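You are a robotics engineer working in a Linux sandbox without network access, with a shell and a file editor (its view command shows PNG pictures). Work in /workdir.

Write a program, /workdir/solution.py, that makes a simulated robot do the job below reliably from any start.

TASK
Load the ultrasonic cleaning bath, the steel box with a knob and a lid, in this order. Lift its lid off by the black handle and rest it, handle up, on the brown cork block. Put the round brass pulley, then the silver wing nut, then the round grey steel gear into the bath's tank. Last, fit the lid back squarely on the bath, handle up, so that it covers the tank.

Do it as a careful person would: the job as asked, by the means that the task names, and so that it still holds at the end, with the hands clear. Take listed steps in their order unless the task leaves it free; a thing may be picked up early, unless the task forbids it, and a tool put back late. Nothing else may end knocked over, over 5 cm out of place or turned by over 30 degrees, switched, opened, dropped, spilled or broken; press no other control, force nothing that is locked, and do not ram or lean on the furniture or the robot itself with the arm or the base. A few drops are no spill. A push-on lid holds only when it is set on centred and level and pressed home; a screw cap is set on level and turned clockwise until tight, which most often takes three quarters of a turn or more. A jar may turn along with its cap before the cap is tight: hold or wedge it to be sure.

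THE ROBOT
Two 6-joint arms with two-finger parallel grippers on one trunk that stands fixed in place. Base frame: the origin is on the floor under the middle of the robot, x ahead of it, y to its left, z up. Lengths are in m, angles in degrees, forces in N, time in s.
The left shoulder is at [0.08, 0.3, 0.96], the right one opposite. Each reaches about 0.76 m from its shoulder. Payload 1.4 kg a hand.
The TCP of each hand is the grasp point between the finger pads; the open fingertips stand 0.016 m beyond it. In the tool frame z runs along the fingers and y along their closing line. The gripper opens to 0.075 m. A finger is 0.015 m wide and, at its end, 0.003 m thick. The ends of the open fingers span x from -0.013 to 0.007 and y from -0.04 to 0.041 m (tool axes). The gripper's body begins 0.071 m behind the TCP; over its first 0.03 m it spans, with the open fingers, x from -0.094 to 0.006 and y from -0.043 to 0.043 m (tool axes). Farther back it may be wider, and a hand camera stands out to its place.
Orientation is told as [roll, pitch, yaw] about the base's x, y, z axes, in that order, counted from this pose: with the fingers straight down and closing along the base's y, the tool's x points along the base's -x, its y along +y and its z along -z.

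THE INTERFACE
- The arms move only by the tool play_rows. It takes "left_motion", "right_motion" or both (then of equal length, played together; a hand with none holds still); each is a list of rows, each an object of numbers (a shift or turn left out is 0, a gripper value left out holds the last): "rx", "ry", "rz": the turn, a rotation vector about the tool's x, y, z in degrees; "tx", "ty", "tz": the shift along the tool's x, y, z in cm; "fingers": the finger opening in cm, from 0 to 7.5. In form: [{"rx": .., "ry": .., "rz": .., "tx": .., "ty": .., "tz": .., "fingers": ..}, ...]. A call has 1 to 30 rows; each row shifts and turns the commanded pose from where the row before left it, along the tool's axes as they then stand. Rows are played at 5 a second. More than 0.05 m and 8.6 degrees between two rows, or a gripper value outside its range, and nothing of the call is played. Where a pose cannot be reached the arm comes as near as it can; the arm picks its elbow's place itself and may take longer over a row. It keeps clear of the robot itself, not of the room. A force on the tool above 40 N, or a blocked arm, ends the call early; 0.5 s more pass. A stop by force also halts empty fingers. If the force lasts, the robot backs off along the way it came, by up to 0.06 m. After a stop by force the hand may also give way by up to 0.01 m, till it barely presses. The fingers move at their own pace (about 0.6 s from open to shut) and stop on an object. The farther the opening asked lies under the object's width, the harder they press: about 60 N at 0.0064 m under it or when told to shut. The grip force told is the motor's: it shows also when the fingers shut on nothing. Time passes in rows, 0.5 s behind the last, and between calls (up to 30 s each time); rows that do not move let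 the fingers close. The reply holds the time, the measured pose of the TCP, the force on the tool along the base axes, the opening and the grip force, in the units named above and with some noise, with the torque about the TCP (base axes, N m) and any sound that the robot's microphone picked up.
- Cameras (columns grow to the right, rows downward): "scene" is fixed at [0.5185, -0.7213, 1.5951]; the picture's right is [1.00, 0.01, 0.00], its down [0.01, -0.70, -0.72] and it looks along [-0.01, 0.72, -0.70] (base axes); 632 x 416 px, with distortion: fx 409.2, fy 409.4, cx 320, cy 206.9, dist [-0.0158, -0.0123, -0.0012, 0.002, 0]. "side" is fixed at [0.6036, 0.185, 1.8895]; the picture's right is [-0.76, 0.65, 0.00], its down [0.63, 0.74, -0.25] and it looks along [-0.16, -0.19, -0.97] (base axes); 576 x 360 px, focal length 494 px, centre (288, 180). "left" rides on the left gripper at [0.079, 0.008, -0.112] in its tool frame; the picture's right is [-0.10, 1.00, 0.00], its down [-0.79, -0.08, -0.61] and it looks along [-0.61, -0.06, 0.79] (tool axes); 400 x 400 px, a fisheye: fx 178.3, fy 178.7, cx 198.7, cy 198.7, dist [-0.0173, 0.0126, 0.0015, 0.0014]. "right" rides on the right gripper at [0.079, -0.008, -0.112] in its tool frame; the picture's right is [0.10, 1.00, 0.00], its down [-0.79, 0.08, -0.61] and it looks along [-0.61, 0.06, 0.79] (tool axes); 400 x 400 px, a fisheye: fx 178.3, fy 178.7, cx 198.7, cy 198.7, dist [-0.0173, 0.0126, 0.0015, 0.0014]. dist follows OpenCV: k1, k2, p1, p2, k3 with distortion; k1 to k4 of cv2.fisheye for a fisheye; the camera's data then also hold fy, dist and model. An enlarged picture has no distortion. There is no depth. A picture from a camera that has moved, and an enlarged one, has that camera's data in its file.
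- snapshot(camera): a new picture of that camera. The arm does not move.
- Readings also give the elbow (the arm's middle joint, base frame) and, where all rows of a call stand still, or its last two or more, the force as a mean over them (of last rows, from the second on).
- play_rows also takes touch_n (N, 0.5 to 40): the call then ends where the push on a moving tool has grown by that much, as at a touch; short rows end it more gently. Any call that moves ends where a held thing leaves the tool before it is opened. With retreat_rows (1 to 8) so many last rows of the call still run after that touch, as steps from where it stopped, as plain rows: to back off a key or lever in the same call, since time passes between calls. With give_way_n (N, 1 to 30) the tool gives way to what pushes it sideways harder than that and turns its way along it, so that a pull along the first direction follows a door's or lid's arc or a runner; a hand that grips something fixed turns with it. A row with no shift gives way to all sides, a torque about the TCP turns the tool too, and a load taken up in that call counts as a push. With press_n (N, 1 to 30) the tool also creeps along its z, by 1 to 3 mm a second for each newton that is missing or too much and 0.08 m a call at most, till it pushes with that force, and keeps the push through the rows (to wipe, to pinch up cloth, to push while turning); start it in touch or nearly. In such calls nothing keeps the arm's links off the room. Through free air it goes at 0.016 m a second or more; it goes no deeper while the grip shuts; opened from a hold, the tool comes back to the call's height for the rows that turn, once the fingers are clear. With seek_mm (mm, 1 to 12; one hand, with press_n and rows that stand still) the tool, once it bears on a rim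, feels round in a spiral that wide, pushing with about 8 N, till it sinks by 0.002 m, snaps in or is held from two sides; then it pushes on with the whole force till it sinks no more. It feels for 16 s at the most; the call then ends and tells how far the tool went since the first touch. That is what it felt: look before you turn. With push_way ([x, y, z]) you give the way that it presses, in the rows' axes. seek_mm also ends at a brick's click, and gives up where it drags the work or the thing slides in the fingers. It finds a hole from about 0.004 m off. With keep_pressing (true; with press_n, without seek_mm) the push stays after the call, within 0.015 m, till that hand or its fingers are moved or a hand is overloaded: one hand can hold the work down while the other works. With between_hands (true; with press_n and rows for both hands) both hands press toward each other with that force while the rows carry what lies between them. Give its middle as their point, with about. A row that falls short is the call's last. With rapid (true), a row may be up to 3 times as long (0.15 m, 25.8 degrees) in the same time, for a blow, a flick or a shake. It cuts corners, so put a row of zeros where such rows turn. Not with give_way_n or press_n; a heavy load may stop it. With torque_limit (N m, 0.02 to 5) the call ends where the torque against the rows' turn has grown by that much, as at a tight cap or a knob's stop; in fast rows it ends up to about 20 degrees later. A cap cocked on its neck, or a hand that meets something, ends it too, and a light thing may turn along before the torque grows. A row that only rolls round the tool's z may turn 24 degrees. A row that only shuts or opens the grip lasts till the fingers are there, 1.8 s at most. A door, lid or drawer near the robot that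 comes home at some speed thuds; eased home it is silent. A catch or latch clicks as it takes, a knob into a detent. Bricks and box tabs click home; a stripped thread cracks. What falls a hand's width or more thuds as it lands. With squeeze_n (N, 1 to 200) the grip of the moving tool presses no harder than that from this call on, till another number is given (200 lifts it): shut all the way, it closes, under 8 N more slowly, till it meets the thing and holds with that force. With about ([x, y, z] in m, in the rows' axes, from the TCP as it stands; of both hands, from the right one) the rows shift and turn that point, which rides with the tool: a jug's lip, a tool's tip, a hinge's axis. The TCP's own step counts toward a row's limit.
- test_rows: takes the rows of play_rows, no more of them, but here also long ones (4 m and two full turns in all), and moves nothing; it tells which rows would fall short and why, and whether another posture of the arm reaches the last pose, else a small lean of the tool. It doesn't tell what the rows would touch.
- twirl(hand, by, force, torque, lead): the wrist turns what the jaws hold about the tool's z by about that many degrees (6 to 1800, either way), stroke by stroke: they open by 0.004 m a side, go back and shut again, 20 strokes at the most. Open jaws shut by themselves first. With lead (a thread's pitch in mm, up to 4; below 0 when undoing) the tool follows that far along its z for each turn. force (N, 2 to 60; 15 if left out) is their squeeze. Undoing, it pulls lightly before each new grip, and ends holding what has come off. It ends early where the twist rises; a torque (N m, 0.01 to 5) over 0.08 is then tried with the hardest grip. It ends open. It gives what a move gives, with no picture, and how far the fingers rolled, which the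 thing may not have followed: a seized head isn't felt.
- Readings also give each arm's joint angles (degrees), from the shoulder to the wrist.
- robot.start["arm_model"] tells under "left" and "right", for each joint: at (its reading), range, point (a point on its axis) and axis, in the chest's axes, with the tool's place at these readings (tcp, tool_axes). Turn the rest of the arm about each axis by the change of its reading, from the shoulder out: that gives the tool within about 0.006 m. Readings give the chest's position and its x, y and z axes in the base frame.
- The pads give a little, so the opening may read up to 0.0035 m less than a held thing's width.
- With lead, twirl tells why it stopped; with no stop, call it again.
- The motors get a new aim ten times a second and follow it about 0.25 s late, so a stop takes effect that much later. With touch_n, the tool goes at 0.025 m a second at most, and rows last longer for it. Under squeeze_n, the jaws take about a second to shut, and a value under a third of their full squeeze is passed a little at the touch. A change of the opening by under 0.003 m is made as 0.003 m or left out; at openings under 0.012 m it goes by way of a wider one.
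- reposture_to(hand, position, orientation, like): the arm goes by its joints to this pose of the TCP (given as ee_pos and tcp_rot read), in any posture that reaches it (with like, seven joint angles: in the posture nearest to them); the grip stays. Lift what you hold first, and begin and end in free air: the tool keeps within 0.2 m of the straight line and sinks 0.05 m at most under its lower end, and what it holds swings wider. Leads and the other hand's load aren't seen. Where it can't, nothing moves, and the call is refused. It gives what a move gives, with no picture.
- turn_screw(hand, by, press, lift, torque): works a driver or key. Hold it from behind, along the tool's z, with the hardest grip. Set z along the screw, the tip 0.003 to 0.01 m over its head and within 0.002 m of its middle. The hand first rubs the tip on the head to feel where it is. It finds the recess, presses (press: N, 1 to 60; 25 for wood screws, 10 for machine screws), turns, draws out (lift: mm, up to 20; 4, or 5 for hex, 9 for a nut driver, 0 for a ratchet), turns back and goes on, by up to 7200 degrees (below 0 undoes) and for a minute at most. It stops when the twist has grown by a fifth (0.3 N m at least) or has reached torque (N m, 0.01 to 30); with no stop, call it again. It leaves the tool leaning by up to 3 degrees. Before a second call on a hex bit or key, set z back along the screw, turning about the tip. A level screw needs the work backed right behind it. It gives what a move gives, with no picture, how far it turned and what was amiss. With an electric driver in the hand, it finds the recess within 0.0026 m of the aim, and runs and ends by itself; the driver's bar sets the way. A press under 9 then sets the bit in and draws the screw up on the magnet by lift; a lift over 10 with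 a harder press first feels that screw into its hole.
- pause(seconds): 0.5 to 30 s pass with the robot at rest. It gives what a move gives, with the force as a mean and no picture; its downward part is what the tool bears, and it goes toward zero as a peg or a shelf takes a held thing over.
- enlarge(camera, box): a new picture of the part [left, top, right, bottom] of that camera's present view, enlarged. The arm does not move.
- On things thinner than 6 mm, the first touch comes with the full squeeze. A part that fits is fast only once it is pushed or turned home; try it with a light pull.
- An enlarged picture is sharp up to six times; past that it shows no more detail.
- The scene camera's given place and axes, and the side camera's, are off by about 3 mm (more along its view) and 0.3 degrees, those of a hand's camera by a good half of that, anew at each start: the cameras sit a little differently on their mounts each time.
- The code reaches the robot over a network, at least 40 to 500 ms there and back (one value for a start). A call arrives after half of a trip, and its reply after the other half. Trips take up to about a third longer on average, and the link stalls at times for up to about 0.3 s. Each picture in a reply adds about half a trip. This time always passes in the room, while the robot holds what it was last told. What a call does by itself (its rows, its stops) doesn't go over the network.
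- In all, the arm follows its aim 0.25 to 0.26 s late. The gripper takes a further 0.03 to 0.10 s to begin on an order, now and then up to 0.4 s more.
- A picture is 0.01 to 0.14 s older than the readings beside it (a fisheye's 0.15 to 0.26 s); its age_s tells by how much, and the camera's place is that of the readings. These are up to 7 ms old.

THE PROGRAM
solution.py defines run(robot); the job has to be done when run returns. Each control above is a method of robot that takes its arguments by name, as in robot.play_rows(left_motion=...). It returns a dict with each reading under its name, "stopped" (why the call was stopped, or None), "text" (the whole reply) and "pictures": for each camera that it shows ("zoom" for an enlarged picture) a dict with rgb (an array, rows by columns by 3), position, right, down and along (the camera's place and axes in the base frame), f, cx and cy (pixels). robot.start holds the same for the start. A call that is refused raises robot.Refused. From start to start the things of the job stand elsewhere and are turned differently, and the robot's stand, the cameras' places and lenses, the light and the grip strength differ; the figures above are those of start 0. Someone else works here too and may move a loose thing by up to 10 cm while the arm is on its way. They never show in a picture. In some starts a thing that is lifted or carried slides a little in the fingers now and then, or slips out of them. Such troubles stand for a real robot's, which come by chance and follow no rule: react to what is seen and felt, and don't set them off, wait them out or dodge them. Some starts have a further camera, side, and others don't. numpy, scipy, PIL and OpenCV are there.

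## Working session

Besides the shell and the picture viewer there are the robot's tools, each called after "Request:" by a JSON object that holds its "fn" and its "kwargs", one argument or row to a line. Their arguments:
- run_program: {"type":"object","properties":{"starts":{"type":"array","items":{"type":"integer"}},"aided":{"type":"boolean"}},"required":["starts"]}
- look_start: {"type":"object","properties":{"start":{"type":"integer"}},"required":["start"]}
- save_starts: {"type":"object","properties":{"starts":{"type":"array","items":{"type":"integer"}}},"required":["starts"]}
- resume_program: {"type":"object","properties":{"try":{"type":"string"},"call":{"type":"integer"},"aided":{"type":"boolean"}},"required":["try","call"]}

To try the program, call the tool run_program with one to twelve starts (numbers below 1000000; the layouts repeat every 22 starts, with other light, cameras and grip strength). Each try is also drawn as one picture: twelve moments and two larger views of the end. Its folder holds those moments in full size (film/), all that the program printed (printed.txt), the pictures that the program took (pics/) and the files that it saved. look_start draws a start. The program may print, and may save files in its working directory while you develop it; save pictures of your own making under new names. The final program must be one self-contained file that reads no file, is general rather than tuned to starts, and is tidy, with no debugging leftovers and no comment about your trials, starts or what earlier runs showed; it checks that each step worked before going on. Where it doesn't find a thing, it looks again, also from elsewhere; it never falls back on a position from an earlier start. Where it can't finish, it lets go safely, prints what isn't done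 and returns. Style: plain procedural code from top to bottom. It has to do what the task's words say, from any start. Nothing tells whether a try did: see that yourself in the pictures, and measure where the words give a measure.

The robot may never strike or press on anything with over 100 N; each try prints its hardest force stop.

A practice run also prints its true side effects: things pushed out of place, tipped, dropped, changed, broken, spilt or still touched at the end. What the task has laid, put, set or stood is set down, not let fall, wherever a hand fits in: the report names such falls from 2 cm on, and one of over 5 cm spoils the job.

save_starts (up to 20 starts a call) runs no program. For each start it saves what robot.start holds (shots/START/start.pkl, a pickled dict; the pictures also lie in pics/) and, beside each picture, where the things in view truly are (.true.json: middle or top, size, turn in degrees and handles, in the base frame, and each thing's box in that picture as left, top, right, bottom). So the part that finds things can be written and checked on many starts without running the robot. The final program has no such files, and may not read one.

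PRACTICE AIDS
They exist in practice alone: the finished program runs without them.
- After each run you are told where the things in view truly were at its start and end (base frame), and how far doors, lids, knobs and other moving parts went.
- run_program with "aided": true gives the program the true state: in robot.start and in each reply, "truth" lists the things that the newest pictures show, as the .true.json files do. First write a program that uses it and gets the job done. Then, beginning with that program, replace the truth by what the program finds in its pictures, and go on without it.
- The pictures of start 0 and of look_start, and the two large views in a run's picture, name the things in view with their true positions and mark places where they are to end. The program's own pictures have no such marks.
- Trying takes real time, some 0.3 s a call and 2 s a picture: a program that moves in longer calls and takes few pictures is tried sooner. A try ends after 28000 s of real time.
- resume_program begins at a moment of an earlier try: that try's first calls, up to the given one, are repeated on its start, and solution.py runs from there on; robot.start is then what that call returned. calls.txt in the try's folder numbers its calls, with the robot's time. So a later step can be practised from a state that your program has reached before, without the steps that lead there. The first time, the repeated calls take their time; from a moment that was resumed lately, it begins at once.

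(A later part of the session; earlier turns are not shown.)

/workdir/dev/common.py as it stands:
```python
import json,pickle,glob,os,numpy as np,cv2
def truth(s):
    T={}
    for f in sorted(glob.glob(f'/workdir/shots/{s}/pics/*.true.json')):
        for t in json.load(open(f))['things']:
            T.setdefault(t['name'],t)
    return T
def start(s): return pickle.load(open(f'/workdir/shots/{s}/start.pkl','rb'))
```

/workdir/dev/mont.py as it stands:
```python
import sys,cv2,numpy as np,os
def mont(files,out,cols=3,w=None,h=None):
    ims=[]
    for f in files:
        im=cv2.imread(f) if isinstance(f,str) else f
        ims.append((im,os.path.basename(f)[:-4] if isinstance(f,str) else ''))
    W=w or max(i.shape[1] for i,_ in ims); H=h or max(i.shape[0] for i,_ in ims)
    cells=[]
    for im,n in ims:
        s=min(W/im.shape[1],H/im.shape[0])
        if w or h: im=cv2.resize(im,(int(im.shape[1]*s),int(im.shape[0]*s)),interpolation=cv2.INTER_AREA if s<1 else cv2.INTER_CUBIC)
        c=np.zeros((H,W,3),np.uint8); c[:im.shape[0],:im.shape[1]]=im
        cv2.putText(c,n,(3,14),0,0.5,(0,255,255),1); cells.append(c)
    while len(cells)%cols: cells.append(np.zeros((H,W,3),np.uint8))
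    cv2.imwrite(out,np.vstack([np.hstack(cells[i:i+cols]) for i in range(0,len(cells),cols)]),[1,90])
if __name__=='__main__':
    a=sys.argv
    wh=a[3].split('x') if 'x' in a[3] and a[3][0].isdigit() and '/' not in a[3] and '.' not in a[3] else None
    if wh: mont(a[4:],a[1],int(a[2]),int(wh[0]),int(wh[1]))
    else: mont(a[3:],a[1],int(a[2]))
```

```bash
cd /workdir && cat src/g_plan.py src/h_find.py
```

```text
# ---------------------------------------------------------------- planning

def leaning(yaw, sideways, forwards):
    """Tool axes that close across the direction yaw, leaning sideways and forwards of straight down."""
    return turn(Z, yaw) @ turn(X, sideways) @ turn(Y, -forwards) @ DOWN


def plan_view(arm, target, distance):
    """Joints from which the hand camera looks steeply down at the target, past the bath; None if there are none."""
    balls, boxes, bath = hand_balls(opening(arm)), obstacles(BENCH + 0.025), [box_on(world['bath'], (0.135, 0.088), BENCH, BATH_TOP - 0.01)]

    def score(q, _):
        within, away, steepness = sight(arm, q, target)
        p, R, _ = forward(arm, q)
        ray = target + np.linspace(0.1, 1, 12)[:, None] * (p + R @ arm['mount'][0] - target)[:, None]
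        blocked = gaps(ray, bath).min(-1) < 0 if gaps(target[None], bath)[0] > 0 else 0
        return (steepness - 4 * np.abs(away - distance) + 5 * np.minimum(within - 0.25, 0) - blocked - 0.03 * np.abs(q - here).max(-1)
                + 30 * np.minimum(clearance(arm, q, balls, boxes) - 0.035, 0))

    here = true_joints(arm)
    q = optimise(score, LOWEST, HIGHEST, 6000)[0]
    return q if clearance(arm, q[None], balls, boxes)[0] > 0.02 and sight(arm, q[None], target)[0][0] > 0.1 else None


def carry_poses(source, target):
    """The lid's way, for many targets: up, across well above the bath, and down."""
    top = BATH_TOP + 0.035
    corners = np.stack([np.broadcast_to(source, target.shape)] * 2 + [target] * 2, -2)
    corners[..., 1:3, 2], corners[..., 1:3, 4:] = top, 0
    return np.concatenate([corners[..., :1, :], between(corners, 6)], -2)


def plan_lid(arm, source, support, spare):
    """A grip on the handle, and a pose for the lid on the support, that the arm can go between.

    spare is how far the lid may lie along and across the support from its middle; with none, it also lies square.
    """
    hand, boxes = hand_balls(LID_OPENING), obstacles(BENCH + 0.01, ('lid',))
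    lid = rectangle(0.131, 0.084, 0, 0.015)
    plate = [((0, 0, -0.05), 0, (0.131, 0.084, 0.05))]

    def unpack(x):
        sideways, forwards, back, along, across, yaw = x.T
        grip_R = leaning(np.pi * np.round(back), sideways, forwards)
        lower_corner = np.where(forwards[:, None] > 0, [0.004, 0, 0.016], [-0.012, 0, 0.016])
        grip_p = HANDLE_HEIGHT * Z - np.einsum('nij,nj->ni', grip_R, lower_corner) + 0.012 * leaning(np.pi * np.round(back), sideways, 0) @ Z
        yaw = source[3] + yaw
        yaw = yaw if any(spare) else support[3] + np.pi * np.round((yaw - support[3]) / np.pi)
        middle = support[:3] + np.c_[along * spare[0], across * spare[1], 0 * along] @ turn(Z, support[3]).T
        return grip_p, grip_R, np.c_[middle, yaw, 0 * yaw, 0 * yaw]

    def score(x, _):
        grip_p, grip_R, target = unpack(x)
        p, R = poses(carry_poses(source, target)[:, ::3])
        q = inverse(arm, p + np.einsum('nkij,nj->nki', R, grip_p), R @ grip_R[:, None])
        on_lid = (gaps(place(hand[:, :3], grip_p, grip_R), plate) - hand[:, 3]).min(-1)
        room = np.minimum(clearance(arm, q, hand, boxes).min(-1), np.minimum(q - LOWEST, HIGHEST - q).min((1, 2)) * 0.15)
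        beside = gaps(place(lid, p[:, -1], R[:, -1]), boxes).min(-1) if any(spare) else 1
        edge = np.minimum(0.055 - np.abs(x[:, 3]) * spare[0], 0.031 - np.abs(x[:, 4]) * spare[1])
        least = np.minimum(np.minimum(room, 3 * on_lid + 0.01), np.minimum(beside, edge))
        off_middle = np.linalg.norm(x[:, 3:5] * spare, axis=1)
        return (np.minimum(least, 0.015) + 0.1 * (np.minimum(room, 0.025) + 3 * on_lid - off_middle)
                - 0.0005 * np.abs(target[:, 3] - source[3]) - 0.003 * np.abs(x[:, 0]))

    best, rating = optimise(score, [-1.1, -0.6, -0.49, -1, -1, -2.2], [1.1, 0.85, 1.49, 1, 1, 2.2], 5000, 300, 12)
    grip_p, grip_R, target = unpack(best[None])
    print('  lid plan', arm['name'], round(rating * 1000, 1), np.degrees(best[[0, 1, 5]]), best[3:5] * spare * 1000)  # DEV
    return ((grip_p[0], grip_R[0]), target[0]) if rating > 0 else None


def plan_pick(arm, name, pose):
    """The tool's pose with the open fingertips on the bench either side of a part; None if the arm can't get there."""
    width, round_part = pick_opening(name), PARTS[name][0] == PARTS[name][1]
    hand = hand_balls(width)
    tips, body = hand[hand[:, 2] > -0.025], hand[hand[:, 2] <= -0.025]
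    low, high = obstacles(BENCH - 0.1, (name,)), obstacles(BENCH, (name,))

    def unpack(x):
        R = leaning(pose[3] + x[:, 0], x[:, 1], x[:, 2])
        p = pose[:3] - np.einsum('nij,nj->ni', R, np.c_[-0.004 + 0.008 * x[:, 2], 0 * x[:, 2], 0 * x[:, 2] + 0.016])
        p[:, 2] += BENCH - place(tips[:, :3], p, R)[..., 2].min(-1)
        return p, R

    def score(x, _):
        p, R = unpack(x)
        q = inverse(arm, p[:, None] + np.outer([-0.01, 0.045], Z), R[:, None])
        least = np.minimum(clearance(arm, q[:, 0], tips, low) + 0.006, clearance(arm, q, body, high).min(-1) + 0.005)
        askew = 0 if round_part else np.abs(np.sin(x[:, 0]))
        bend = np.minimum(q[:, 1, 2], 1.0)
        return (np.minimum(least, 0.02) - 0.1 * np.maximum(askew - 0.3, 0) - 0.01 * askew - 0.02 * np.abs(x[:, 1]) + 0.004 * bend
                - 0.004 * np.abs(x[:, 2] - 0.15) - 0.002)

    lean = 0.12 if round_part else 0.5
    best, rating = optimise(score, [-np.pi, -lean, -0.5], [np.pi, lean, 0.85], 4000, 300)
    p, R = unpack(best[None])
    print('  pick plan', arm['name'], round(rating * 1000, 1), np.degrees(best))  # DEV
    return (p[0], R[0]) if rating > 0 else None


def pick_opening(name):
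    return PARTS[name][1] + 0.02


def tank_walls():
    bath = world['bath']
    return ([box_on(bath, (0.014, 0.088), BENCH, BATH_TOP, (0.121 * end, 0, 0)) for end in (1, -1)]
            + [box_on(bath, (0.135, 0.014), BENCH, BATH_TOP, (0, 0.074 * side, 0)) for side in (1, -1)]
            + [box_on(bath, (0.135, 0.088), BENCH, TANK_FLOOR - 0.007)])


def plan_tank(arm, name, held):
    """Joint waypoints that lower a part, held at this point of the tool, to the tank's floor; and where it ends."""
    bath, size = world['bath'], PARTS[name]
    balls = np.vstack([hand_balls(size[1] + 0.006), np.c_[circle(size[0] / 2 - 0.008, 0, 8) + held, np.full(9, 0.008)]])
    boxes = (tank_walls() + obstacles(BENCH + 0.025, ('bath', *PARTS))[2:5]
             + [box_on(np.r_[spot, 0], (0.01, 0.01), BENCH, TANK_FLOOR + 0.008) for spot in world['loaded']])

    def way(x, heights):
        """x: yaw, two leans and place at the bottom, the height left to sink, and how the first five differ at the top."""
        bottom = np.c_[x[:, :5], TANK_FLOOR + size[2] / 2 + x[:, 5]]
        top = np.c_[x[:, :5] + x[:, 6:], np.full(len(x), BATH_TOP + 0.03)]
        pose = bottom[:, None] + np.array(heights)[:, None] ** [2, 2, 2, 2, 2, 1] * (top - bottom)[:, None]
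        R = leaning(bath[3] + pose[..., 0], pose[..., 1], pose[..., 2])
        middle = pose[..., 3:] @ turn(Z, bath[3]).T + bath[:3] * [1, 1, 0]
        return inverse(arm, middle - R @ held, R), middle[:, 0]

    def score(x, heights):
        room = clearance(arm, way(x, heights)[0], balls, boxes)
        return np.minimum(room.min(-1), 0.012) + 0.1 * np.minimum(room, 0.025).mean(-1) - 0.1 * x[:, 5] - 0.4 * np.maximum(x[:, 5] - 0.016, 0)

    def score_bottom(x, _):
        return score(np.c_[x, np.zeros((len(x), 5))], [0])

    spread = np.array([np.pi / 4, 0.8, 0.3, 0.085, 0.04, 0.02])
    bottoms = [optimise(score_bottom, middle - spread, middle + spread, 3000, 300, 14)
               for middle in itertools.product(np.arange(4) * np.pi / 2, [0], [-0.4, 0.2, 0.8], [0], [0], [0.022])]
    spread, plans = np.array([0.06, 0.06, 0.06, 0.005, 0.005, 0.003, 0.4, 0.6, 0.6, 0.06, 0.06]), []
    for bottom, _ in sorted(bottoms, key=lambda found: -found[1])[:3]:
        middle = np.r_[bottom, np.zeros(5)]
        plans.append(optimise(lambda x, _: score(x, [0, 0.12, 0.28, 0.5, 0.75, 1]), middle - spread, middle + spread, 1000, 200, 18))
    best = max(plans, key=lambda plan: plan[1])[0]
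    q = way(best[None], np.linspace(1, 0, 13))[0][0]
    room = clearance(arm, q, balls, boxes)
    print('  tank plan', arm['name'], np.array([p[1] for p in plans]) * 1000, np.degrees(best[:3]), best[3:6] * 1000, (room[::2] * 1000).round())  # DEV
    return (q, way(best[None], [0])[1][0]) if room.min() > 0 else None


# ---------------------------------------------------------------- finding things

def look_at(arm, target, distance):
    """Bring the hand camera over a target; False if it can't get there."""
    q = plan_view(arm, target, distance)
    return q is not None and travel(arm, q)


def hide_bath(picture):
    outline = place(rectangle(0.138, 0.094, 0, 0.02), *poses(world['bath'] * [1, 1, 0, 1, 0, 0]))
    picture['hidden'] = picture['hidden'] | cover(picture, np.vstack([outline + BENCH * Z, outline + BATH_TOP * Z]))
    return picture


def find_closed_bath():
    """The lid's pose on the bath. The fixed camera that shows it best is the reference from then on."""
    for cameras in (world['fixed'], world['fixed'] + list(world['arms'])):
        fits = {camera: fit_outline([snapshot(camera)], LID, [0.52, 0, BATH_TOP + LID_THICKNESS, 0, 0, 0], [0.28, 0.42, 0, 1.7, 0, 0], first=50000)
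                for camera in cameras}
        world['reference'] = max(world['fixed'], key=lambda camera: fits[camera][1])
        lid, score = max(fits.values(), key=lambda fit: fit[1])
        print('closed', {c: round(f[1], 2) for c, f in fits.items()})  # DEV
        if score > 0.25:
            return lid
        for arm in world['arms'].values():
            p, R = hand_pose(arm)
            follow(arm, [inverse(arm, np.r_[p[:2], 1.03], R), LOOKOUT])
    return None


def refit(outline, pose, reach=0.02):
    """A flat thing's pose near a guess, from an enlarged picture of the reference camera, and how clearly it shows."""
    picture = enlarge(world['reference'], around(pose, 0.16 + reach))
    return fit_outline([picture], outline, pose, [reach, reach, 0, 4 * reach, 0, 0], first=6000)


def find_block(arm):
    """The pose of the block's top: roughly from the fixed cameras, else by looking round the bath; then from right above."""
    bath, guesses = world['bath'], []
    for picture in fixed_pictures(around(bath + [0, 0.25, BLOCK_TOP - BATH_TOP, 0, 0, 0], 0.28)):
        guesses.append(fit_outline([hide_bath(picture)], BLOCK, [bath[0] - 0.04, bath[1] + 0.28, BLOCK_TOP, 0, 0, 0],
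                                   [0.15, 0.2, 0, 1.7, 0, 0], WARM, first=15000))
    print('  block guesses', [(g[:2] * 1000, round(s, 2)) for g, s in guesses])  # DEV
    spots = [guess[:3] for guess, score in sorted(guesses, key=lambda fit: -fit[1]) if score > 0.4]
    for spot in spots[:1] + [np.r_[bath[:2] + shift, BLOCK_TOP] for shift in ((-0.05, 0.26), (0, 0.4), (-0.15, 0.1), (-0.05, -0.26))]:
        if not look_at(arm, spot, 0.24):
            continue
        block, score = fit_outline([hide_bath(snapshot(arm['name']))], BLOCK, np.r_[spot, 0, 0, 0], [0.15, 0.15, 0, 1.7, 0, 0], WARM, first=15000)
        print('  block', block[:4] * [1000, 1000, 1000, 57.3], round(score, 2))  # DEV
        if score > 0.45:
            return block
    return None


def find_lid(arm):
    """The lid's pose as the arm's own camera sees it: near its last place, or wherever a fixed camera finds it."""
    levels = np.array([BENCH, BLOCK_TOP, BATH_TOP]) + LID_THICKNESS
    for attempt in range(3):
        lid = world['lid']
        if attempt:
            park(arm)
            fits = [fit_outline([snapshot(camera)], LID, np.r_[lid[:2], 0.88, 0, 0, 0], [0.25, 0.35, 0.1, 1.7, 0.3, 0.3], first=100000)
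                    for camera in world['fixed']]
            lid = max(fits, key=lambda fit: fit[1])[0]
        if not look_at(arm, lid[:3], 0.26):
            continue
        picture = snapshot(arm['name'])
        flat, flat_score = max((fit_outline([picture], LID, np.r_[lid[:2], z, lid[3], 0, 0], [0.12, 0.12, 0, 1.6, 0, 0], first=20000) for z in levels),
                               key=lambda fit: fit[1])
        free, free_score = fit_outline([picture], LID, flat, [0.04, 0.04, 0.05, 0.2, 0.45, 0.45], first=30000)
        print('  lid', flat[:4] * [1000, 1000, 1000, 57.3], round(flat_score, 2), (free - flat) * [1000, 1000, 1000, 57.3, 57.3, 57.3], round(free_score, 2))  # DEV
        if max(flat_score, free_score) > 0.28:
            world['lid'] = free if np.abs(free[4:]).max() > 0.05 and free_score > flat_score + 0.03 else flat
            return world['lid']
    return None


def patches(picture, middle, reach):
    """The small things that stand out from the green mat round a point, as seen from above in millimetres."""
    steps = np.arange(-reach, reach, 0.001)
    ground = np.stack([*np.meshgrid(middle[0] + steps, middle[1] + steps), np.full((len(steps),) * 2, middle[2])], -1)
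    pixels = project(picture, ground)
    blur = max(0.5, 0.0004 * picture['f'] / np.linalg.norm(picture['position'] - middle))
    stark, warm = (sample(shade(picture, tint, blur), pixels) for tint in (NOT_GREEN, X - Z))
    mask = np.uint8(stark > np.nanpercentile(stark, 35) + 0.7) if np.isfinite(stark).any() else np.zeros(stark.shape, np.uint8)
    mask = cv2.morphologyEx(mask, cv2.MORPH_CLOSE, cv2.getStructuringElement(cv2.MORPH_ELLIPSE, (5, 5)))
    found = []
    for contour in cv2.findContours(mask, cv2.RETR_EXTERNAL, cv2.CHAIN_APPROX_NONE)[0]:
        inside = cv2.drawContours(np.zeros_like(mask), [contour], 0, 1, -1) > 0
        if 40 < inside.sum() < 2200:
            rows, columns = np.nonzero(inside)
            axes = np.linalg.eigh(np.cov(columns, rows))[1]
            width, length = np.ptp(np.c_[columns, rows] @ axes, axis=0) + 1
            box = cv2.minAreaRect(contour)[1]
            found.append({'pose': np.r_[ground[rows, columns].mean(0), np.arctan2(axes[1, 1], axes[0, 1]), 0, 0], 'length': length, 'width': width,
                          'fill': cv2.contourArea(cv2.convexHull(contour)) / max(box[0] * box[1], 1), 'area': inside.sum(), 'warm': np.nanmedian(warm[inside])})
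    return found


def unlikeness(name, patch):
    """How much a patch differs from the part: under 1 for a good likeness."""
    length, width, area, warm = {'brass pulley': (35, 34, 930, 0.75), 'wing nut': (37, 13, 230, 0.05), 'steel gear': (38, 37, 1030, 0.05)}[name]
    square = 0 if name == 'wing nut' else max(patch['fill'] - 0.83, 0) / 0.06
    return np.linalg.norm([np.log(patch['length'] / length) / 0.35, np.log(patch['width'] / width) / 0.45, np.log(patch['area'] / area) / 0.9,
                           (patch['warm'] - warm) / 0.35, square])


def likeliest(name, pictures, middle, reach):
    """The patches that might be the part, best first."""
    found = [patch for picture in pictures if picture is not None for patch in patches(hide_bath(picture), middle, reach)]
    return sorted((patch for patch in found if unlikeness(name, patch) < 2.2), key=lambda patch: unlikeness(name, patch))


def bench_spots():
    """Middles of the stretches of bench along the bath's front, nearest to its right first."""
    return [np.r_[world['bath'][:2] + shift, BENCH + 0.008] for shift in ((-0.02, -0.26), (-0.12, -0.1), (0, -0.45), (-0.12, 0.15), (-0.02, 0.35))]


def note_parts(pictures, middle, reach, limit):
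    """Note where the pictures show the parts that are still to be loaded."""
    for name in world['waiting']:
        found = likeliest(name, pictures, middle, reach)
        if found and unlikeness(name, found[0]) < limit:
            world[name] = found[0]['pose']
        print('  note', name, [(p['pose'][:2] * 1000, round(unlikeness(name, p), 1)) for p in found[:3]])  # DEV


def find_part(arm, name):
    """Note the part's pose as seen from right above, and return the camera's place. None if it isn't seen anywhere."""
    for spot in ([world[name][:3]] if name in world else []) + bench_spots():
        if not look_at(arm, spot, 0.2):
            continue
        overview = snapshot(arm['name'])
        note_parts([overview], spot, 0.18, 1.0)
        for patch in likeliest(name, [overview], spot, 0.18)[:2]:
            middle = patch['pose'][:3]
            if sight(arm, true_joints(arm)[None], middle)[2][0] < 0.9 and not look_at(arm, middle, 0.2):
                continue
            picture = enlarge(arm['name'], around(middle, 0.035, 0.01))
            found = likeliest(name, [picture], middle, 0.04)
            print('  close', name, [(p['pose'][:4] * [1000, 1000, 1000, 57.3], p['length'].round(), p['width'].round(), p['area'], round(p['warm'], 2), round(p['fill'], 2), round(unlikeness(name, p), 1)) for p in found[:1]])  # DEV
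            if found and unlikeness(name, found[0]) < 1.3:
                world[name] = found[0]['pose']
                return picture['position']
    world.pop(name, None)
    return None


def find_shared_spot(arm, name):
    """A pose on bare mat at which both arms can handle the part; None if none is seen."""
    arms, bath = list(world['arms'].values()), world['bath']
    spots = RNG.uniform([bath[0] - 0.13, -0.3, BENCH, -np.pi, 0, 0], [bath[0] + 0.05, 0.3, BENCH, np.pi, 0, 0], (600, 6))
    spots = spots[gaps(spots[:, :3], obstacles(BENCH - 0.1, (name,))) > 0.06]
    spots = spots[np.argsort(np.max([np.linalg.norm(spots[:, :3] - each['base'], axis=1) for each in arms], 0))]
    disc = np.vstack([circle(radius, 0) for radius in np.arange(0, 0.036, 0.005)])
    for middle in spots[:60:20]:
        if not look_at(arm, middle[:3], 0.22):
            continue
        picture = hide_bath(snapshot(arm['name']))
        stark = sample(shade(picture, NOT_GREEN, 0.7), project(picture, spots[:, None, :3] + disc))
        near = np.linalg.norm((spots - middle)[:, :2], axis=1) < 0.12
        bare = near & (np.abs(stark - np.nanpercentile(stark[near], 35)).max(1) < 0.5)
        print('  shared', middle[:2], near.sum(), bare.sum())  # DEV
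        for spot in spots[bare][:8]:
            if all(plan_pick(each, name, spot) for each in arms):
                return spot + [0, 0, 0.008, 0, 0, 0]
    return None


def look_into_tank(arm):
    """Check the bath's place with the arm's own camera, and return how its floor looks; None if it isn't seen."""
    bath = world['bath']
    if not look_at(arm, np.r_[bath[:2], TANK_FLOOR], 0.28):
        return None
    picture = snapshot(arm['name'])
    seen, score = fit_outline([picture], RIM, bath, [0.03, 0.03, 0, 0.1, 0, 0], first=8000)
    print('  rim', (seen - bath)[:4] * [1000, 1000, 1000, 57.3], round(score, 2))  # DEV
    return enlarge(arm['name'], place(rectangle(0.107, 0.06, TANK_FLOOR - BATH_TOP, 0.02), *poses(seen)))


def cross_rays(pose, cameras, points):
    """The pose, shifted to where a ray from afar and a surer one from nearby meet, at about its own height."""
    weights, total = [np.outer(Z, Z) / 0.003 ** 2], Z * pose[2] / 0.003 ** 2
    for camera, point, spread in zip(cameras, points, (0.002, 0.0007)):
        ray = (point - camera) / np.linalg.norm(point - camera)
        weights.append((np.eye(3) - np.outer(ray, ray)) / spread ** 2)
        total = total + weights[-1] @ point
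    return np.r_[np.linalg.solve(sum(weights), total), pose[3:]]
```

```bash
cd /workdir && cat src/i_job.py; cat dev/devtail.py; cat dev/build.py; cat dev/lib.py
```

```text
# ---------------------------------------------------------------- handling the lid

def line_to(arm, p, R, count=4):
    """Joint waypoints for a straight run of the hand to a pose."""
    start, start_R = hand_pose(arm)
    share = np.linspace(0, 1, count + 1)[1:, None]
    twist = Rotation.from_matrix(R @ start_R.T).as_rotvec()
    return inverse(arm, start + share * (p - start), Rotation.from_rotvec(share * twist).as_matrix() @ start_R)


def go_straight(arm, p, R, tolerance=0.002):
    waypoints = line_to(arm, p, R)
    return follow(arm, waypoints, 0.015) and settle(arm, waypoints[-1], tolerance)


def stand_off(R):
    """The way to back off from the handle: within the fingers' plane, between upward and along the fingers."""
    way = Z - R[:, 1] * R[2, 1] - R[:, 2]
    return way / np.linalg.norm(way)


def hand_on(lid, grip):
    p, R = poses(lid)
    return p + R @ grip[0], R @ grip[1]


def holds_handle(arm):
    return 0.004 < opening(arm) < 0.014


def grasp_lid(arm, grip):
    """Close the hand on the handle. Returns the grip as it came out, or None."""
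    lid = world['lid']
    p, R = hand_on(lid, grip)
    set_fingers(arm, LID_OPENING)
    near = inverse(arm, p + 0.055 * stand_off(R), R)
    if not (travel(arm, near) and settle(arm, near, 0.003)):
        return None
    picture = snapshot(arm['name'])
    seen, score = fit_outline([picture], LID, lid, [0.015, 0.015, 0, 0.06, 0, 0], coarse=0.006)
    handle, handle_score = fit_outline([picture], HANDLE, seen, [0.008, 0.008, 0, 0, 0, 0], coarse=0.004)
    print('  near lid', (seen - lid)[:4] * [1000, 1000, 1000, 57.3], round(score, 2), (handle - lid)[:2] * 1000, round(handle_score, 2))  # DEV
    if handle_score < 0.2:
        return None
    across = R[:, 1] * ((handle - lid)[:3] @ R[:, 1])
    lid, p = lid + np.r_[across, 0, 0, 0], p + across
    if go_straight(arm, p + 0.02 * stand_off(R), R) and go_straight(arm, p, R, 0.0015):
        set_fingers(arm, 0)
        print('  grip', opening(arm), (hand_pose(arm)[0] - p) @ R * 1000)  # DEV
        if holds_handle(arm):
            (hand_p, hand_R), (lid_p, lid_R) = hand_pose(arm), poses(lid)
            hand_p = hand_p - R[:, 1] * ((hand_p - p) @ R[:, 1])
            return lid_R.T @ (hand_p - lid_p), lid_R.T @ hand_R
    release_lid(arm)
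    return None


def release_lid(arm):
    set_fingers(arm, LID_OPENING)
    p, R = hand_pose(arm)
    go_straight(arm, p + 0.055 * stand_off(R), R, 0.006)


def carry_lid(arm, grip, target):
    """Carry the gripped lid over and rest it at the target. False if it leaves the hand, is held up or meets nothing there."""
    way = carry_poses(world['lid'], target[None])[0]
    for stage in (way[1:7], way[7:13], np.linspace(way[12], target + [0, 0, 0.012, 0, 0, 0], 6)[1:]):
        q = inverse(arm, *hand_on(stage, grip))
        arrived = (follow(arm, q, 0.025) or holds_handle(arm)) and settle(arm, q[-1], 0.003)
        p, R = hand_pose(arm)
        R = R @ grip[1].T
        world['lid'] = np.r_[p - R @ grip[0], stage[-1, 3] + Rotation.from_matrix(R @ poses(stage[-1])[1].T).as_rotvec()[2], 0, 0]
        print('  carry', opening(arm), round(miss(arm, q[-1]) * 1000, 1))  # DEV
        watch('carry', stage[-1], arm)  # DEV
        if not (arrived and holds_handle(arm)):
            return False
    follow(arm, [inverse(arm, *hand_on(target, grip))], 0.005)
    world['lid'] = target
    return touch_down(arm, 0.02)


def move_lid(arm, support, spare):
    """Take the lid from where it lies and rest it on the support; if that fails, put it back."""
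    source = world['lid']
    plan = plan_lid(arm, source, support, spare)
    grip = plan and grasp_lid(arm, plan[0])
    if grip:
        if not carry_lid(arm, grip, plan[1]) and holds_handle(arm):
            carry_lid(arm, grip, source)
        if not holds_handle(arm):
            world['lid'][2] = BATH_TOP if np.linalg.norm((world['lid'] - world['bath'])[:2]) < 0.1 else BLOCK_TOP
        release_lid(arm)


def lid_onto_block(arm):
    closed = world['lid']
    for _ in range(6):
        block = find_block(arm)
        if block is not None:
            watch('block', block, arm)  # DEV
            move_lid(arm, block + [0, 0, LID_THICKNESS, 0, 0, 0], (0.04, 0.015))
        elif world['lid'][2] < BLOCK_TOP + 0.08:
            move_lid(arm, closed, (0, 0))
        else:
            return False
        lid = find_lid(arm)
        watch('found', world['lid'], arm)  # DEV
        if lid is None:
            return False
        if abs(lid[2] - BLOCK_TOP) < 0.01 and not lid[4:].any():
            park(arm)
            rim, score = refit(RIM, closed - [0, 0, LID_THICKNESS, 0, 0, 0], 0.03)
            print('rim', (closed - rim)[:4] * [1000, 1000, 1000, 57.3], round(score, 2))  # DEV
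            world['bath'], world['lid offset'] = rim, (closed - rim)[:2] / 2
            return score > 0.25
    return False


def lid_onto_bath(arm):
    for _ in range(6):
        if find_lid(arm) is None:
            return False
        watch('found', world['lid'], arm)  # DEV
        seat = world['bath'] + np.r_[world['lid offset'], LID_THICKNESS, 0, 0, 0]
        move_lid(arm, seat, (0, 0))
        park(arm)
        lid, score = refit(LID, seat, 0.03)
        print('  seat', (lid - seat)[:4] * [1000, 1000, 1000, 57.3], round(score, 2))  # DEV
        if score > 0.25 and np.linalg.norm((lid - seat)[:2]) < 0.008 and abs(lid[3] - seat[3]) < 0.05:
            return True
    return False


# ---------------------------------------------------------------- handling the parts

def holds_part(arm):
    return opening(arm) > 0.0012


def pick(arm, name, above):
    """Lift a part that a camera has just seen from above. Returns where it is in the tool's axes, or None."""
    part = world[name]
    plan = plan_pick(arm, name, part)
    if plan is None:
        return None
    p, R = plan
    set_fingers(arm, pick_opening(name))
    near = inverse(arm, p + 0.045 * Z, R)
    if not (travel(arm, near, 0.025) and settle(arm, near, 0.003)):
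        return None
    picture = enlarge(arm['name'], around(part, 0.03, 0.015))
    found = [] if picture is None else patches(picture, part[:3], 0.05)
    found = [patch for patch in found if patch['area'] > 120 and np.linalg.norm((patch['pose'] - part)[:2]) < 0.015]
    print('  near', [((q['pose'] - part)[:2] * 1000, q['area']) for q in found])  # DEV
    watch('near', part, arm, name)  # DEV
    if not found:
        return None
    seen = cross_rays(part, (above, picture['position']), (part[:3], max(found, key=lambda patch: patch['area'])['pose'][:3]))
    print('  crossed', (seen - part)[:3] * 1000)  # DEV
    p = p + (seen - part)[:3]
    go_straight(arm, p + 0.025 * Z, R)
    go_straight(arm, p + 0.004 * Z, R, 0.0015)
    touch_down(arm, 0.015)
    low_p, low_R = hand_pose(arm)
    held = low_R.T @ (np.r_[seen[:2], low_p[2] - p[2] + seen[2]] - low_p) * [1, 0, 1]
    set_fingers(arm, 0)
    print('  grip', opening(arm), (low_p - p) * 1000, held * 1000)  # DEV
    if not holds_part(arm):
        set_fingers(arm, pick_opening(name))
    go_straight(arm, p + 0.05 * Z, R, 0.006)
    watch('lifted', part, arm, name, held)  # DEV
    return held if holds_part(arm) and opening(arm) < pick_opening(name) - 0.004 else None


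def set_down(arm, name, held, pose):
    """Rest the held part on the bench and let go of it."""
    plan = plan_pick(arm, name, pose)
    if plan and travel(arm, inverse(arm, plan[0] + 0.045 * Z, plan[1]), 0.025, np.r_[held, 0.02][None], 0.035):
        p, R = plan
        go_straight(arm, p + 0.012 * Z, R)
        touch_down(arm, 0.025)
        set_fingers(arm, pick_opening(name))
        go_straight(arm, p + 0.05 * Z, R, 0.006)
        world[name] = pose


def lower_into_tank(arm, name, held):
    """Carry a part to the tank's floor and let go there. False if that didn't come about."""
    plan = plan_tank(arm, name, held)
    if plan is None or not travel(arm, plan[0][0], 0.025, np.r_[held, 0.02][None], 0.035):
        return False
    way, end = plan
    settle(arm, way[0], 0.003)
    snapshot(arm['name'])  # DEV
    depth = 0
    while depth < 12 and holds_part(arm):
        watch('tank', np.r_[end, 0, 0, 0], arm, name, held)  # DEV
        follow(arm, way[depth + 1:depth + 4], 0.012)
        depth += 3
        settle(arm, way[depth], 0.003, tries=3)
        print('  down', depth, round(miss(arm, way[depth]) * 1000, 1), opening(arm), world['reading'][arm['name'] + '_contact_force'])  # DEV
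    watch('bottom', np.r_[end, 0, 0, 0], arm, name, held)  # DEV
    placed = holds_part(arm)
    set_fingers(arm, opening(arm) + 0.008)
    for depth in range(depth - 3, -1, -3):
        follow(arm, way[depth:depth + 3][::-1], 0.015)
        settle(arm, way[depth], 0.004, tries=2)
    if placed:
        world['loaded'].append(end)
    return placed


def take_turn(arm):
    """Put the other arm out of the way, and see that this one knows its errors."""
    if not all(park(other) for other in world['arms'].values() if other is not arm):
        return False
    return arm['calibrated'] or calibrate(arm, RIM, world['bath'])


def load(name):
    arms = sorted(world['arms'].values(), key=lambda arm: (not arm['reaches tank'], arm['side']))
    for _ in range(8):
        arms_to_try = sorted(arms, key=lambda arm: name in world and plan_pick(arm, name, world[name]) is None)
        for arm in arms_to_try:
            above = find_part(arm, name) if take_turn(arm) else None
            if above is not None:
                break
        else:
            return False
        held = pick(arm, name, above)
        if held is None:
            continue
        source = world.pop(name)
        if not arm['reaches tank']:
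            spot = find_shared_spot(arm, name)
            set_down(arm, name, held, source if spot is None else spot)
        elif lower_into_tank(arm, name, held):
            world['waiting'].remove(name)
            look_into_tank(arm)
            watch('in', np.r_[world['loaded'][-1], 0, 0, 0], arm, name)  # DEV
            return True
        elif holds_part(arm):
            set_down(arm, name, held, source)
        else:
            world[name] = np.r_[hand_pose(arm)[0][:2], source[2:]]
    return False


# ---------------------------------------------------------------- the job

def do_job():
    """Take the steps in their order; returns those that are not done."""
    left, arms = world['arms']['left'], world['arms'].values()
    todo = ['lid on the cork block', *(name + ' in the tank' for name in PARTS), 'lid back on the bath']
    world['bath'] = world['lid'] = find_closed_bath()
    if world['lid'] is None or not all(map(park, arms)):
        return todo
    world['bath'] = world['lid'] = refit(LID, world['lid'], 0.04)[0]
    watch('closed', world['lid'], left)  # DEV
    if not (calibrate(left, LID, world['lid']) and lid_onto_block(left)):
        return todo
    for arm in arms:
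        arm['reaches tank'] = plan_tank(arm, 'steel gear', 0.009 * Z) is not None
    note_parts(fixed_pictures(around(bench_spots()[0], 0.3)), bench_spots()[0], 0.3, 2.2)
    for done, name in enumerate(PARTS, 1):
        print(name)  # DEV
        if not load(name):
            return todo[done:]
    print('lid back')  # DEV
    return [] if take_turn(left) and lid_onto_bath(left) else todo[-1:]


def run(robot):
    world.clear()
    world.update(robot=robot, reading=robot.start, arms={}, loaded=[], waiting=list(PARTS))
    for name, side in (('left', 1), ('right', -1)):
        arm = {'name': name, 'side': side, 'base': np.array([0.06, 0.3 * side, 0.96]), 'error': ERROR_MEAN, 'heading': np.zeros(6), 'calibrated': False}
        world['arms'][name], arm['aim'] = arm, read_joints(arm)
        prepare(robot.start['pictures'][name], arm)
    world['fixed'] = [camera for camera in robot.start['pictures'] if camera not in world['arms']]
    undone = do_job()
    if world['bath'] is not None:
        for arm in world['arms'].values():
            park(arm)
    print('Not done: ' + ', '.join(undone) if undone else 'Done.')
import pickle as _pk, builtins as _b, time as _time
np.set_printoptions(linewidth=220,suppress=True,precision=1,legacy='1.25')
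_L=open('dev.txt','w'); _P=[]; _SEEN={}
def print(*a):
    t=' '.join(map(str,a)); _L.write('[%d %.0f] '%(_N[0],world.get('reading',{}).get('time_s',0))+t+'\n'); _L.flush()
    if t.startswith(('FAIL','STOP','Not done','SOUND','REACH','Done')): _b.print(t[:200])
_N=[0]; NOSIDE=2
class _Robot:
    def __init__(s,r):
        s.r=r; s.start=r.start; s.Refused=r.Refused
        if NOSIDE and int(r.start['pictures']['scene']['rgb'].sum())%NOSIDE==0: r.start['pictures'].pop('side',None); _L.write('no side\n')
    def __getattr__(s,n):
        def f(**k):
            _N[0]+=1; r=getattr(s.r,n)(**k)
            if r.get('stopped'): print('TEXT',r['text'][:900].replace('\n',' | '))
            for key in r:
                if 'sound' in key: print('SOUND',r[key])
                if 'reach' in key: print('REACH',key,r[key])
            for t in r.get('truth') or []:
                if t['name'] in ('bath lid','sanding block','ultrasonic bath',*PARTS):
                    o=_SEEN.get(t['name']); _SEEN[t['name']]=t
                    if o and t['name'] in ('sanding block','ultrasonic bath',*PARTS) and o['centre'][2]<0.8+0.1*(t['name'][0]=='u') and np.linalg.norm(np.subtract(o['centre'],t['centre'])[:2])>0.002 and abs(t['centre'][2]-o['centre'][2])<0.008: print('MOVED',t['name'],o['centre'],t['centre'],o['yaw'],t['yaw'])
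            return r
        return f
_prepare=prepare
def prepare(picture,arm=None):
    p=_prepare(picture,arm); return p
_snapshot,_enlarge=snapshot,enlarge
def _keep(p,camera):
    if p is not None: _P.append(dict(p,call=_N[0],camera=camera,jpg=cv2.imencode('.png',p['rgb'])[1],rgb=None,hidden=np.packbits(p['hidden']),things={k:v.copy() for k,v in world.items() if isinstance(v,np.ndarray)},truth=dict(_SEEN)))
    return p
def snapshot(camera): return _keep(_snapshot(camera),camera)
def enlarge(camera,points): return _keep(_enlarge(camera,points),camera)
def watch(tag,pose,arm,name=None,held=None):
    if 'truth' not in world['robot'].start: return
    if tag in ('carry','lifted','bottom'): _keep(_snapshot(arm['name']),arm['name'])
    name=name or ('sanding block' if tag=='block' else 'bath lid'); t=_SEEN.get(name)
    if t is None: return
    if held is not None: p,R=hand_pose(arm); pose=np.r_[p+R@held,0,0,0]
    c=np.array(t['centre'])-[0,0,{'bath lid':0.013,'sanding block':-0.015}.get(name,0)]
    print('    TRUE',tag,(c-pose[:3])*1000,'yaw %.0f'%((t['yaw']-np.degrees(pose[3])+90)%180-90),'tilt',t['tilt'],'z',t['centre'][2])
_run=run
def run(robot):
    t=_time.process_time()
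    try: _run(_Robot(robot))
    finally:
        print('cpu',round(_time.process_time()-t),'drift',[np.degrees(a['aim']-read_joints(a)) for a in world['arms'].values()])
        _pk.dump(_P,open('pics.pkl','wb'))
import sys,glob,re
src=''.join(open(f).read() for f in sorted(glob.glob('/workdir/src/[a-w]_*.py')))
if sys.argv[1:]==['final']:
    src=''.join(l for l in src.splitlines(True) if not l.rstrip().endswith('# DEV'))
else:
    for f in sys.argv[1:]: src+='\n\n'+open(f).read()
open('/workdir/solution.py','w').write(src); print(len(src.splitlines()),'lines')
import sys,pickle,time,glob,json; sys.path.insert(0,'/workdir/dev')
from common import *
from mont import mont
for f in sorted(glob.glob('/workdir/src/[a-w]_*.py')): exec(compile(open(f).read(),f,'exec'))
np.set_printoptions(linewidth=220,suppress=True,precision=1)
def prep(pic):
    return dict(pic,position=np.array(pic['position']),axes=np.array([pic['right'],pic['down'],pic['along']]).T,hidden=np.zeros(pic['rgb'].shape[:2],bool))
def draw(pic,pts,col=(0,0,255),im=None,k=1):
    if im is None: im=cv2.resize(pic['rgb'][:,:,::-1],None,fx=k,fy=k,interpolation=cv2.INTER_CUBIC)
    for u,v in (project(pic,pts)+0.5)*k-0.5: cv2.circle(im,(int(round(u)),int(round(v))),1,col,-1)
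    return im
def pics(run):
    if not str(run).startswith('runs') : run=sorted(glob.glob(f'/workdir/runs/{run}*'))[-1]
    P=pickle.load(open(run+'/pics.pkl','rb'))
    for p in P:
        p['rgb']=cv2.imdecode(p['jpg'],1); h,w=p['rgb'].shape[:2]; p['hidden']=np.unpackbits(p['hidden'])[:h*w].reshape(h,w)>0
    return P
def label(im,t):
    im=np.ascontiguousarray(im); cv2.putText(im,str(t),(4,14),0,0.5,(0,255,255),1); return im
def sheet(P,cols=4,w=400,h=400,lid=False,out='/workdir/dev/o.jpg'):
    ims=[]
    for p in P:
        im=p['rgb'][:,:,::-1].copy()
        if lid and 'lid' in p['things']: draw(p,place(LID[:,:3],*poses(p['things']['lid'])),im=im)
        ims.append(label(im,f"{p['call']} {p['camera']}"))
    mont(ims,out,cols,w,h)
```

View /workdir/start0/pics/000_scene.png

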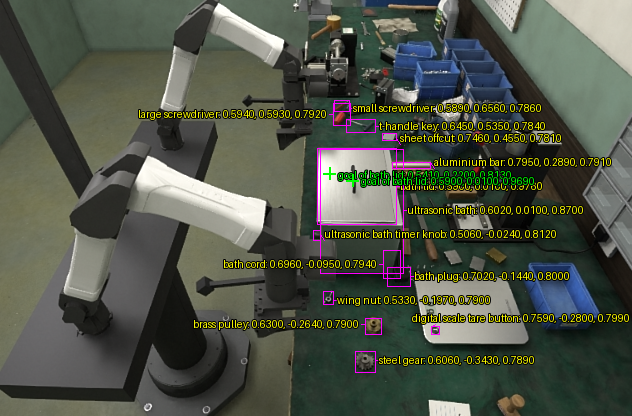

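```bash
cd /workdir && ls runs; cat dev/t_plan.py dev/t_tank.py dev/common.py; cat runs/010_start3/dev.txt | cut -c1-220
```

```text
004_start0
005_start3
006_start3
007_start1
007_start3
007_start4
008_start0
008_start2
009_start0
010_start3
011_start3
012_start0
012_start11
012_start6
012_start9
013_start3
exec(open('/workdir/dev/lib.py').read())
def setup(s):
    T=truth(s); st=start(s); world.clear(); world.update(reading=st,arms={},loaded=[])
    for name,side in (('left',1),('right',-1)):
        arm=world['arms'][name]=dict(name=name,side=side,base=np.array([0.06,0.3*side,0.96]),error=ERROR_MEAN.copy(),heading=np.zeros(6),calibrated=True)
        prepare(st['pictures'][name],arm)
    P=lambda n,z:np.r_[T[n]['centre'][:2],z,np.radians(T[n]['yaw']),0,0]
    world['bath']=P('ultrasonic bath',0.96); world['lid']=P('bath lid',0.963); world['block']=P('sanding block',0.81)
    for n in PARTS: world[n]=P(n,0.79)
if __name__=='__main__':
  for s in map(int,sys.argv[2:]):
    setup(s); L,R=world['arms']['left'],world['arms']['right']; print(s); t=time.time()
    if sys.argv[1]=='lid':
        g,tg=plan_lid(L,world['lid'],world['block']+[0,0,0.003,0,0,0],(0.04,0.015))
        plan_lid(L,tg,world['lid'],(0,0))
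    if sys.argv[1]=='pick':
        del world['lid']
        for n in PARTS:
            for a in ((R,L) if world['bath'][1]>0.15 else (R,)): plan_pick(a,n,world[n])
    if sys.argv[1]=='tank':
        del world['lid']
        for n in PARTS:
            pl=plan_tank(R,n,np.array([0.0,0,0.008])) or plan_tank(L,n,np.array([0.0,0,0.008]))
            world['loaded'].append(pl[1])
    print('  %.1fs'%(time.time()-t),flush=True)
import sys
exec(open('/workdir/dev/t_plan.py').read().split("if __name__")[0])
_p=print
for s in map(int,sys.argv[1:]):
    setup(s); del world['lid']; out=[]
    def print(*a): out.append(a)
    for an in ('right','left'):
        a=world['arms'][an]; world['loaded']=[]; row=[]
        for n in PARTS:
            out.clear(); pl=plan_tank(a,n,np.array([-0.0045,0,0.009]))
            if pl: world['loaded'].append(pl[1])
            row.append('%-34s'%('-' if not out else '%s s%2.0f c%2.0f l%3.0f %3.0f'%('ok' if pl else 'NO',out[0][4][2],out[0][5].min(),*out[0][3][1:])))
        _p(s,an[0],*row,flush=True)
import json,pickle,glob,os,numpy as np,cv2
def truth(s):
    T={}
    for f in sorted(glob.glob(f'/workdir/shots/{s}/pics/*.true.json')):
        for t in json.load(open(f))['things']:
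            T.setdefault(t['name'],t)
    return T
def start(s): return pickle.load(open(f'/workdir/shots/{s}/start.pkl','rb'))
[5 12]     TRUE closed [-2.9  3.2  0. ] yaw 0 tilt 0 z 0.976
[23 56] calib left 540 0.34 [28.  -3.5 -0.4 -0.1] [ 0.1 -0.4  0.4  5.5 -0.5  2.7]
[25 56]   block guesses [(array([490.7, 191.4]), 0.28), (array([500.3, 188.4]), 0.5)]
[27 64]   block [494.9 181.8 810.  -79.6] 0.54
[27 64]     TRUE block [0.1 6.2 0. ] yaw 1 tilt 0 z 0.795
[27 64]   lid plan left 14.0 [ 6.2 48.7 92.4] [-12.    2.6]
[33 81]   near lid [  9.8 -11.7   0.    0.1] 0.23 [ 9.8 -7.7] 0.4
[41 98]   grip 0.0073 [ 0.2 -0.9 -0.2]
[43 102] STOP stopped in row 6 (left hand): the force on the tool passed its limit at 40 N (the readings are from after the stop); the commanded pose is now the measured one
[43 102]   carry 0.0073 24.3
[44 102]     TRUE carry [-19.9   8.2 -32. ] yaw 0 tilt 0 z 0.976
[47 115]   carry 0.0073 4.0
[48 115]     TRUE carry [-3.3  5.9 -4. ] yaw 1 tilt 2 z 1.004
[50 121]   carry 0.0073 1.9
[51 121]     TRUE carry [ 1.7  4.9 -3. ] yaw -0 tilt 1 z 0.835
[54 129]   touch True 0.02 [ 5.6 -1.1 -1.9] [-2.4, 1.9, 6.5]
[59 141]   lid [510.7 193.1 813.    2.6] 0.46 [-0.1 -0.4  0.8 -0.1 -0.7  0.2] 0.46
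[59 141]     TRUE found [-1.7  3.9 -0. ] yaw 0 tilt 0 z 0.826
[61 147] rim [-12.7  -2.8   3.   -0.1] 0.63
[61 147] brass pulley
[63 147]   survey brass pulley [(array([ 556.3, -380.1]), 0.9), (array([ 544.9, -376.9]), 1.1), (array([ 823.1, -490.3]), 1.5)]
[63 147]   survey wing nut [(array([ 494. , -280.6]), 0.9), (array([ 250.3, -146. ]), 1.2), (array([ 489. , -278.4]), 1.9)]
[63 147]   survey steel gear [(array([ 487.6, -379.3]), 0.2), (array([ 475.5, -376.5]), 0.7), (array([ 544.9, -376.9]), 1.0)]
[81 197] calib right 520 0.43 [11.6  2.4  8.3  1.3] [ 1.3 -0.4  0.8  1.6  1.3  1.2]
[84 205]   close brass pulley [(array([ 558.1, -380.9,  788. ,  139.3]), 37.0, 37.0, 1041, 0.55, 0.8, 0.6)]
[84 205]   pick plan right 21.9 [-160.3    0.     9.4]
[87 213]   near [(array([3.2, 2.7]), 1248)]
[87 213]     TRUE near [-6.1  2.9  2. ] yaw 73 tilt 0 z 0.79
[87 213]   crossed [1.6 2.8 2. ]
[99 237]   touch True 0.02 [ 0.3  0.9 -2.8] [1.1, 0.1, 6.4]
[101 241]   grip 0.0323 [-0.1  1.1  1.9] [-4.2 -0.   9.3]
[104 246]     TRUE lifted [-8.6  1.6 -2.9] yaw 32 tilt 1 z 0.838
[104 246]   tank plan right [15.7 14.2 16.5 -5.5] [179.   -3.9  13. ] [61.9  5.3  4.4] [38. 28. 26. 20. 14. 13. 12.]
[106 257]     TRUE tank [-4.8 -2.5 -2.3] yaw -32 tilt 31 z 0.989
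[108 263]   down 4 1.9 0.0323 [-6.5, -2.5, -3.7]
[108 263]     TRUE tank [-5.4 -2.1 -2.4] yaw -35 tilt 16 z 0.951
[109 266]   down 7 2.2 0.0323 [-6.2, -3.4, -2.5]
[109 266]     TRUE tank [-5.7 -2.1 -2. ] yaw -36 tilt 9 z 0.921
[111 271]   down 10 1.6 0.0323 [7.8, 2.4, 0.0]
[111 271]     TRUE tank [-7.6 -3.4 -4.9] yaw -36 tilt 5 z 0.888
[112 273]   down 12 2.6 0.0323 [7.7, 2.6, 0.6]
[113 273]     TRUE bottom [-5.  -2.3 -2.7] yaw -36 tilt 5 z 0.871
[125 297]     TRUE in [ -7.   -2.7 -24.9] yaw -36 tilt 0 z 0.85
[127 307] wing nut
[129 307]   survey wing nut [(array([ 494. , -280.6]), 0.9), (array([ 250. , -146.1]), 1.5), (array([328.4, -18.2]), 1.8)]
[129 307]   survey steel gear [(array([ 487.9, -378.9]), 0.2), (array([ 475.5, -376.4]), 0.7), (array([ 799.4, -125.5]), 1.1)]
[132 314]   close wing nut [(array([ 497.7, -280.5,  788. ,  170.3]), 40.0, 13.0, 195, 0.02, 0.63, 0.3)]
[132 314]   pick plan right 22.0 [-180.    -0.     8.5]
[135 321]   near [(array([ 5.4, -0.4]), 229)]
[135 321]     TRUE near [-4.7  0.5  2. ] yaw -1 tilt 0 z 0.79
[135 321]   crossed [ 2.5 -0.2  3.6]
[143 337]   touch True 0.02 [-0.3  1.5 -4.1] [2.1, 0.0, 7.4]
[145 340] MOVED wing nut [0.493, -0.28, 0.79] [0.493, -0.278, 0.79] -11.0 -11.0
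[145 341]   grip 0.0116 [-0.4  1.9  1. ] [-4.6 -0.   9.2]
[148 346]     TRUE lifted [-7.8  3.7 -3.4] yaw -11 tilt 0 z 0.839
[148 346]   tank plan right [15.5 13.5 16.1 -2.4] [180.3 -20.6  -0.2] [15.6 26.9  8.5] [38. 34. 26. 16. 15. 13. 12.]
[151 358]     TRUE tank [-3.3 -2.9 -2.2] yaw -84 tilt 42 z 0.99
[153 365]   down 4 0.8 0.0116 [3.4, 1.8, 2.7]
[153 365]     TRUE tank [-3.8 -2.  -2. ] yaw 88 tilt 28 z 0.95
[154 368]   down 7 1.5 0.0116 [-6.5, -4.7, -2.2]
[154 368]     TRUE tank [-4.1 -2.7 -1.7] yaw 87 tilt 24 z 0.924
[158 377]   down 10 2.0 0.0116 [-6.7, -4.2, -1.3]
[158 377]     TRUE tank [-5.6 -3.2 -2.5] yaw 86 tilt 24 z 0.895
[161 383]   down 12 2.2 0.0116 [-6.5, -4.3, -1.2]
[162 383]     TRUE bottom [-3.9 -3.4 -2.7] yaw 86 tilt 23 z 0.874
[169 398]     TRUE in [ 17.5  -9.1 -32. ] yaw -90 tilt 90 z 0.846
[171 409] steel gear
[173 409]   survey steel gear [(array([ 488.2, -378.8]), 0.2), (array([ 475.4, -376.6]), 0.7), (array([ 249.3, -145.7]), 1.5)]
[176 415]   close steel gear [(array([ 489.9, -378.8,  788. ,   91.7]), 40.0, 40.0, 1126, 0.1, 0.79, 0.3)]
[176 415]   pick plan right 22.0 [-159.3   -0.     8.6]
[180 423]   near [(array([-0.3, -4.1]), 1225)]
[180 423]     TRUE near [-5.9  0.8  1. ] yaw 11 tilt 0 z 0.789
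[180 423]   crossed [-1.  -2.1  2.6]
[184 432]   touch True 0.02 [ 0.9  0.5 -3.5] [2.8, -0.7, 8.2]
[186 436]   grip 0.0366 [0.6 1.2 2.6] [-4.7 -0.   9.2]
[189 441]     TRUE lifted [-6.8  2.5 -5.3] yaw -77 tilt 1 z 0.836
[189 441]   tank plan right [13.3 12.8 13.2 -9.1] [  1.8  -1.6 -22.5] [-30.   -2.4   8. ] [26. 20. 15. 10. 10.  9. 10.]
[191 451]     TRUE tank [-3.3  0.4 -3.1] yaw -70 tilt 37 z 0.987
[192 456]   down 4 2.7 0.0366 [-6.5, -2.5, -3.1]
[192 456]     TRUE tank [-5.   2.9 -3.4] yaw -84 tilt 31 z 0.949
[193 459]   down 7 2.0 0.0366 [-8.3, -2.4, -3.1]
[193 459]     TRUE tank [-7.4  1.8 -5.2] yaw 86 tilt 30 z 0.917
[194 462]   down 10 1.1 0.0366 [-9.5, -2.2, -1.9]
[194 462]     TRUE tank [-7.1  1.9 -5. ] yaw 81 tilt 31 z 0.89
[197 468]   down 12 1.8 0.0366 [-3.0, -0.3, -1.0]
[198 468]     TRUE bottom [-5.7  1.2 -4.4] yaw 80 tilt 31 z 0.874
[207 487]     TRUE in [ -6.1   6.4 -28. ] yaw 82 tilt 0 z 0.849
[208 495] lid back
[210 500]   lid [509.2 190.4 813.    1.9] 0.45 [ 0.2 -0.1  0.8 -0.1  0.1  0.6] 0.45
[210 500]     TRUE found [-0.2  6.6 -0. ] yaw 1 tilt 0 z 0.826
[210 500]   lid plan left 14.7 [  7.5  48.7 -75.5] [-0. -0.]
[213 508]   near lid [3.6 1.9 0.  1. ] 0.28 [-3.8  1.3] 0.34
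[218 518]   grip 0.0073 [-0.3  0.1  1.2]
[220 524]   carry 0.0073 1.6
[221 524]     TRUE carry [-3.2  4.6 -3. ] yaw 0 tilt 1 z 1.005
[225 538] STOP stopped in row 3 (left hand): the force on the tool passed its limit at 40 N (the readings are from after the stop); the commanded pose is now the measured one
[225 538]   carry 0.0073 26.6
[226 538]     TRUE carry [-19.3  10.8 -29. ] yaw -0 tilt 1 z 0.979
[228 543]   carry 0.0073 3.0
[229 543]     TRUE carry [-6.3  6.8 -6. ] yaw -0 tilt 3 z 0.982
[239 564]   touch True 0.025 [ 0.3  0.5 -7.1] [6.3, -2.0, 5.1]
[246 582]   seat [-3.2  6.   0.   0.5] 0.48
[246 582] cpu 21 drift [array([ 1.2, -0.3, -1.4,  1.6,  2.8,  0.6]), array([-0.9, -0.2,  0.3, -0.2, -0.6, -0.9])]
```

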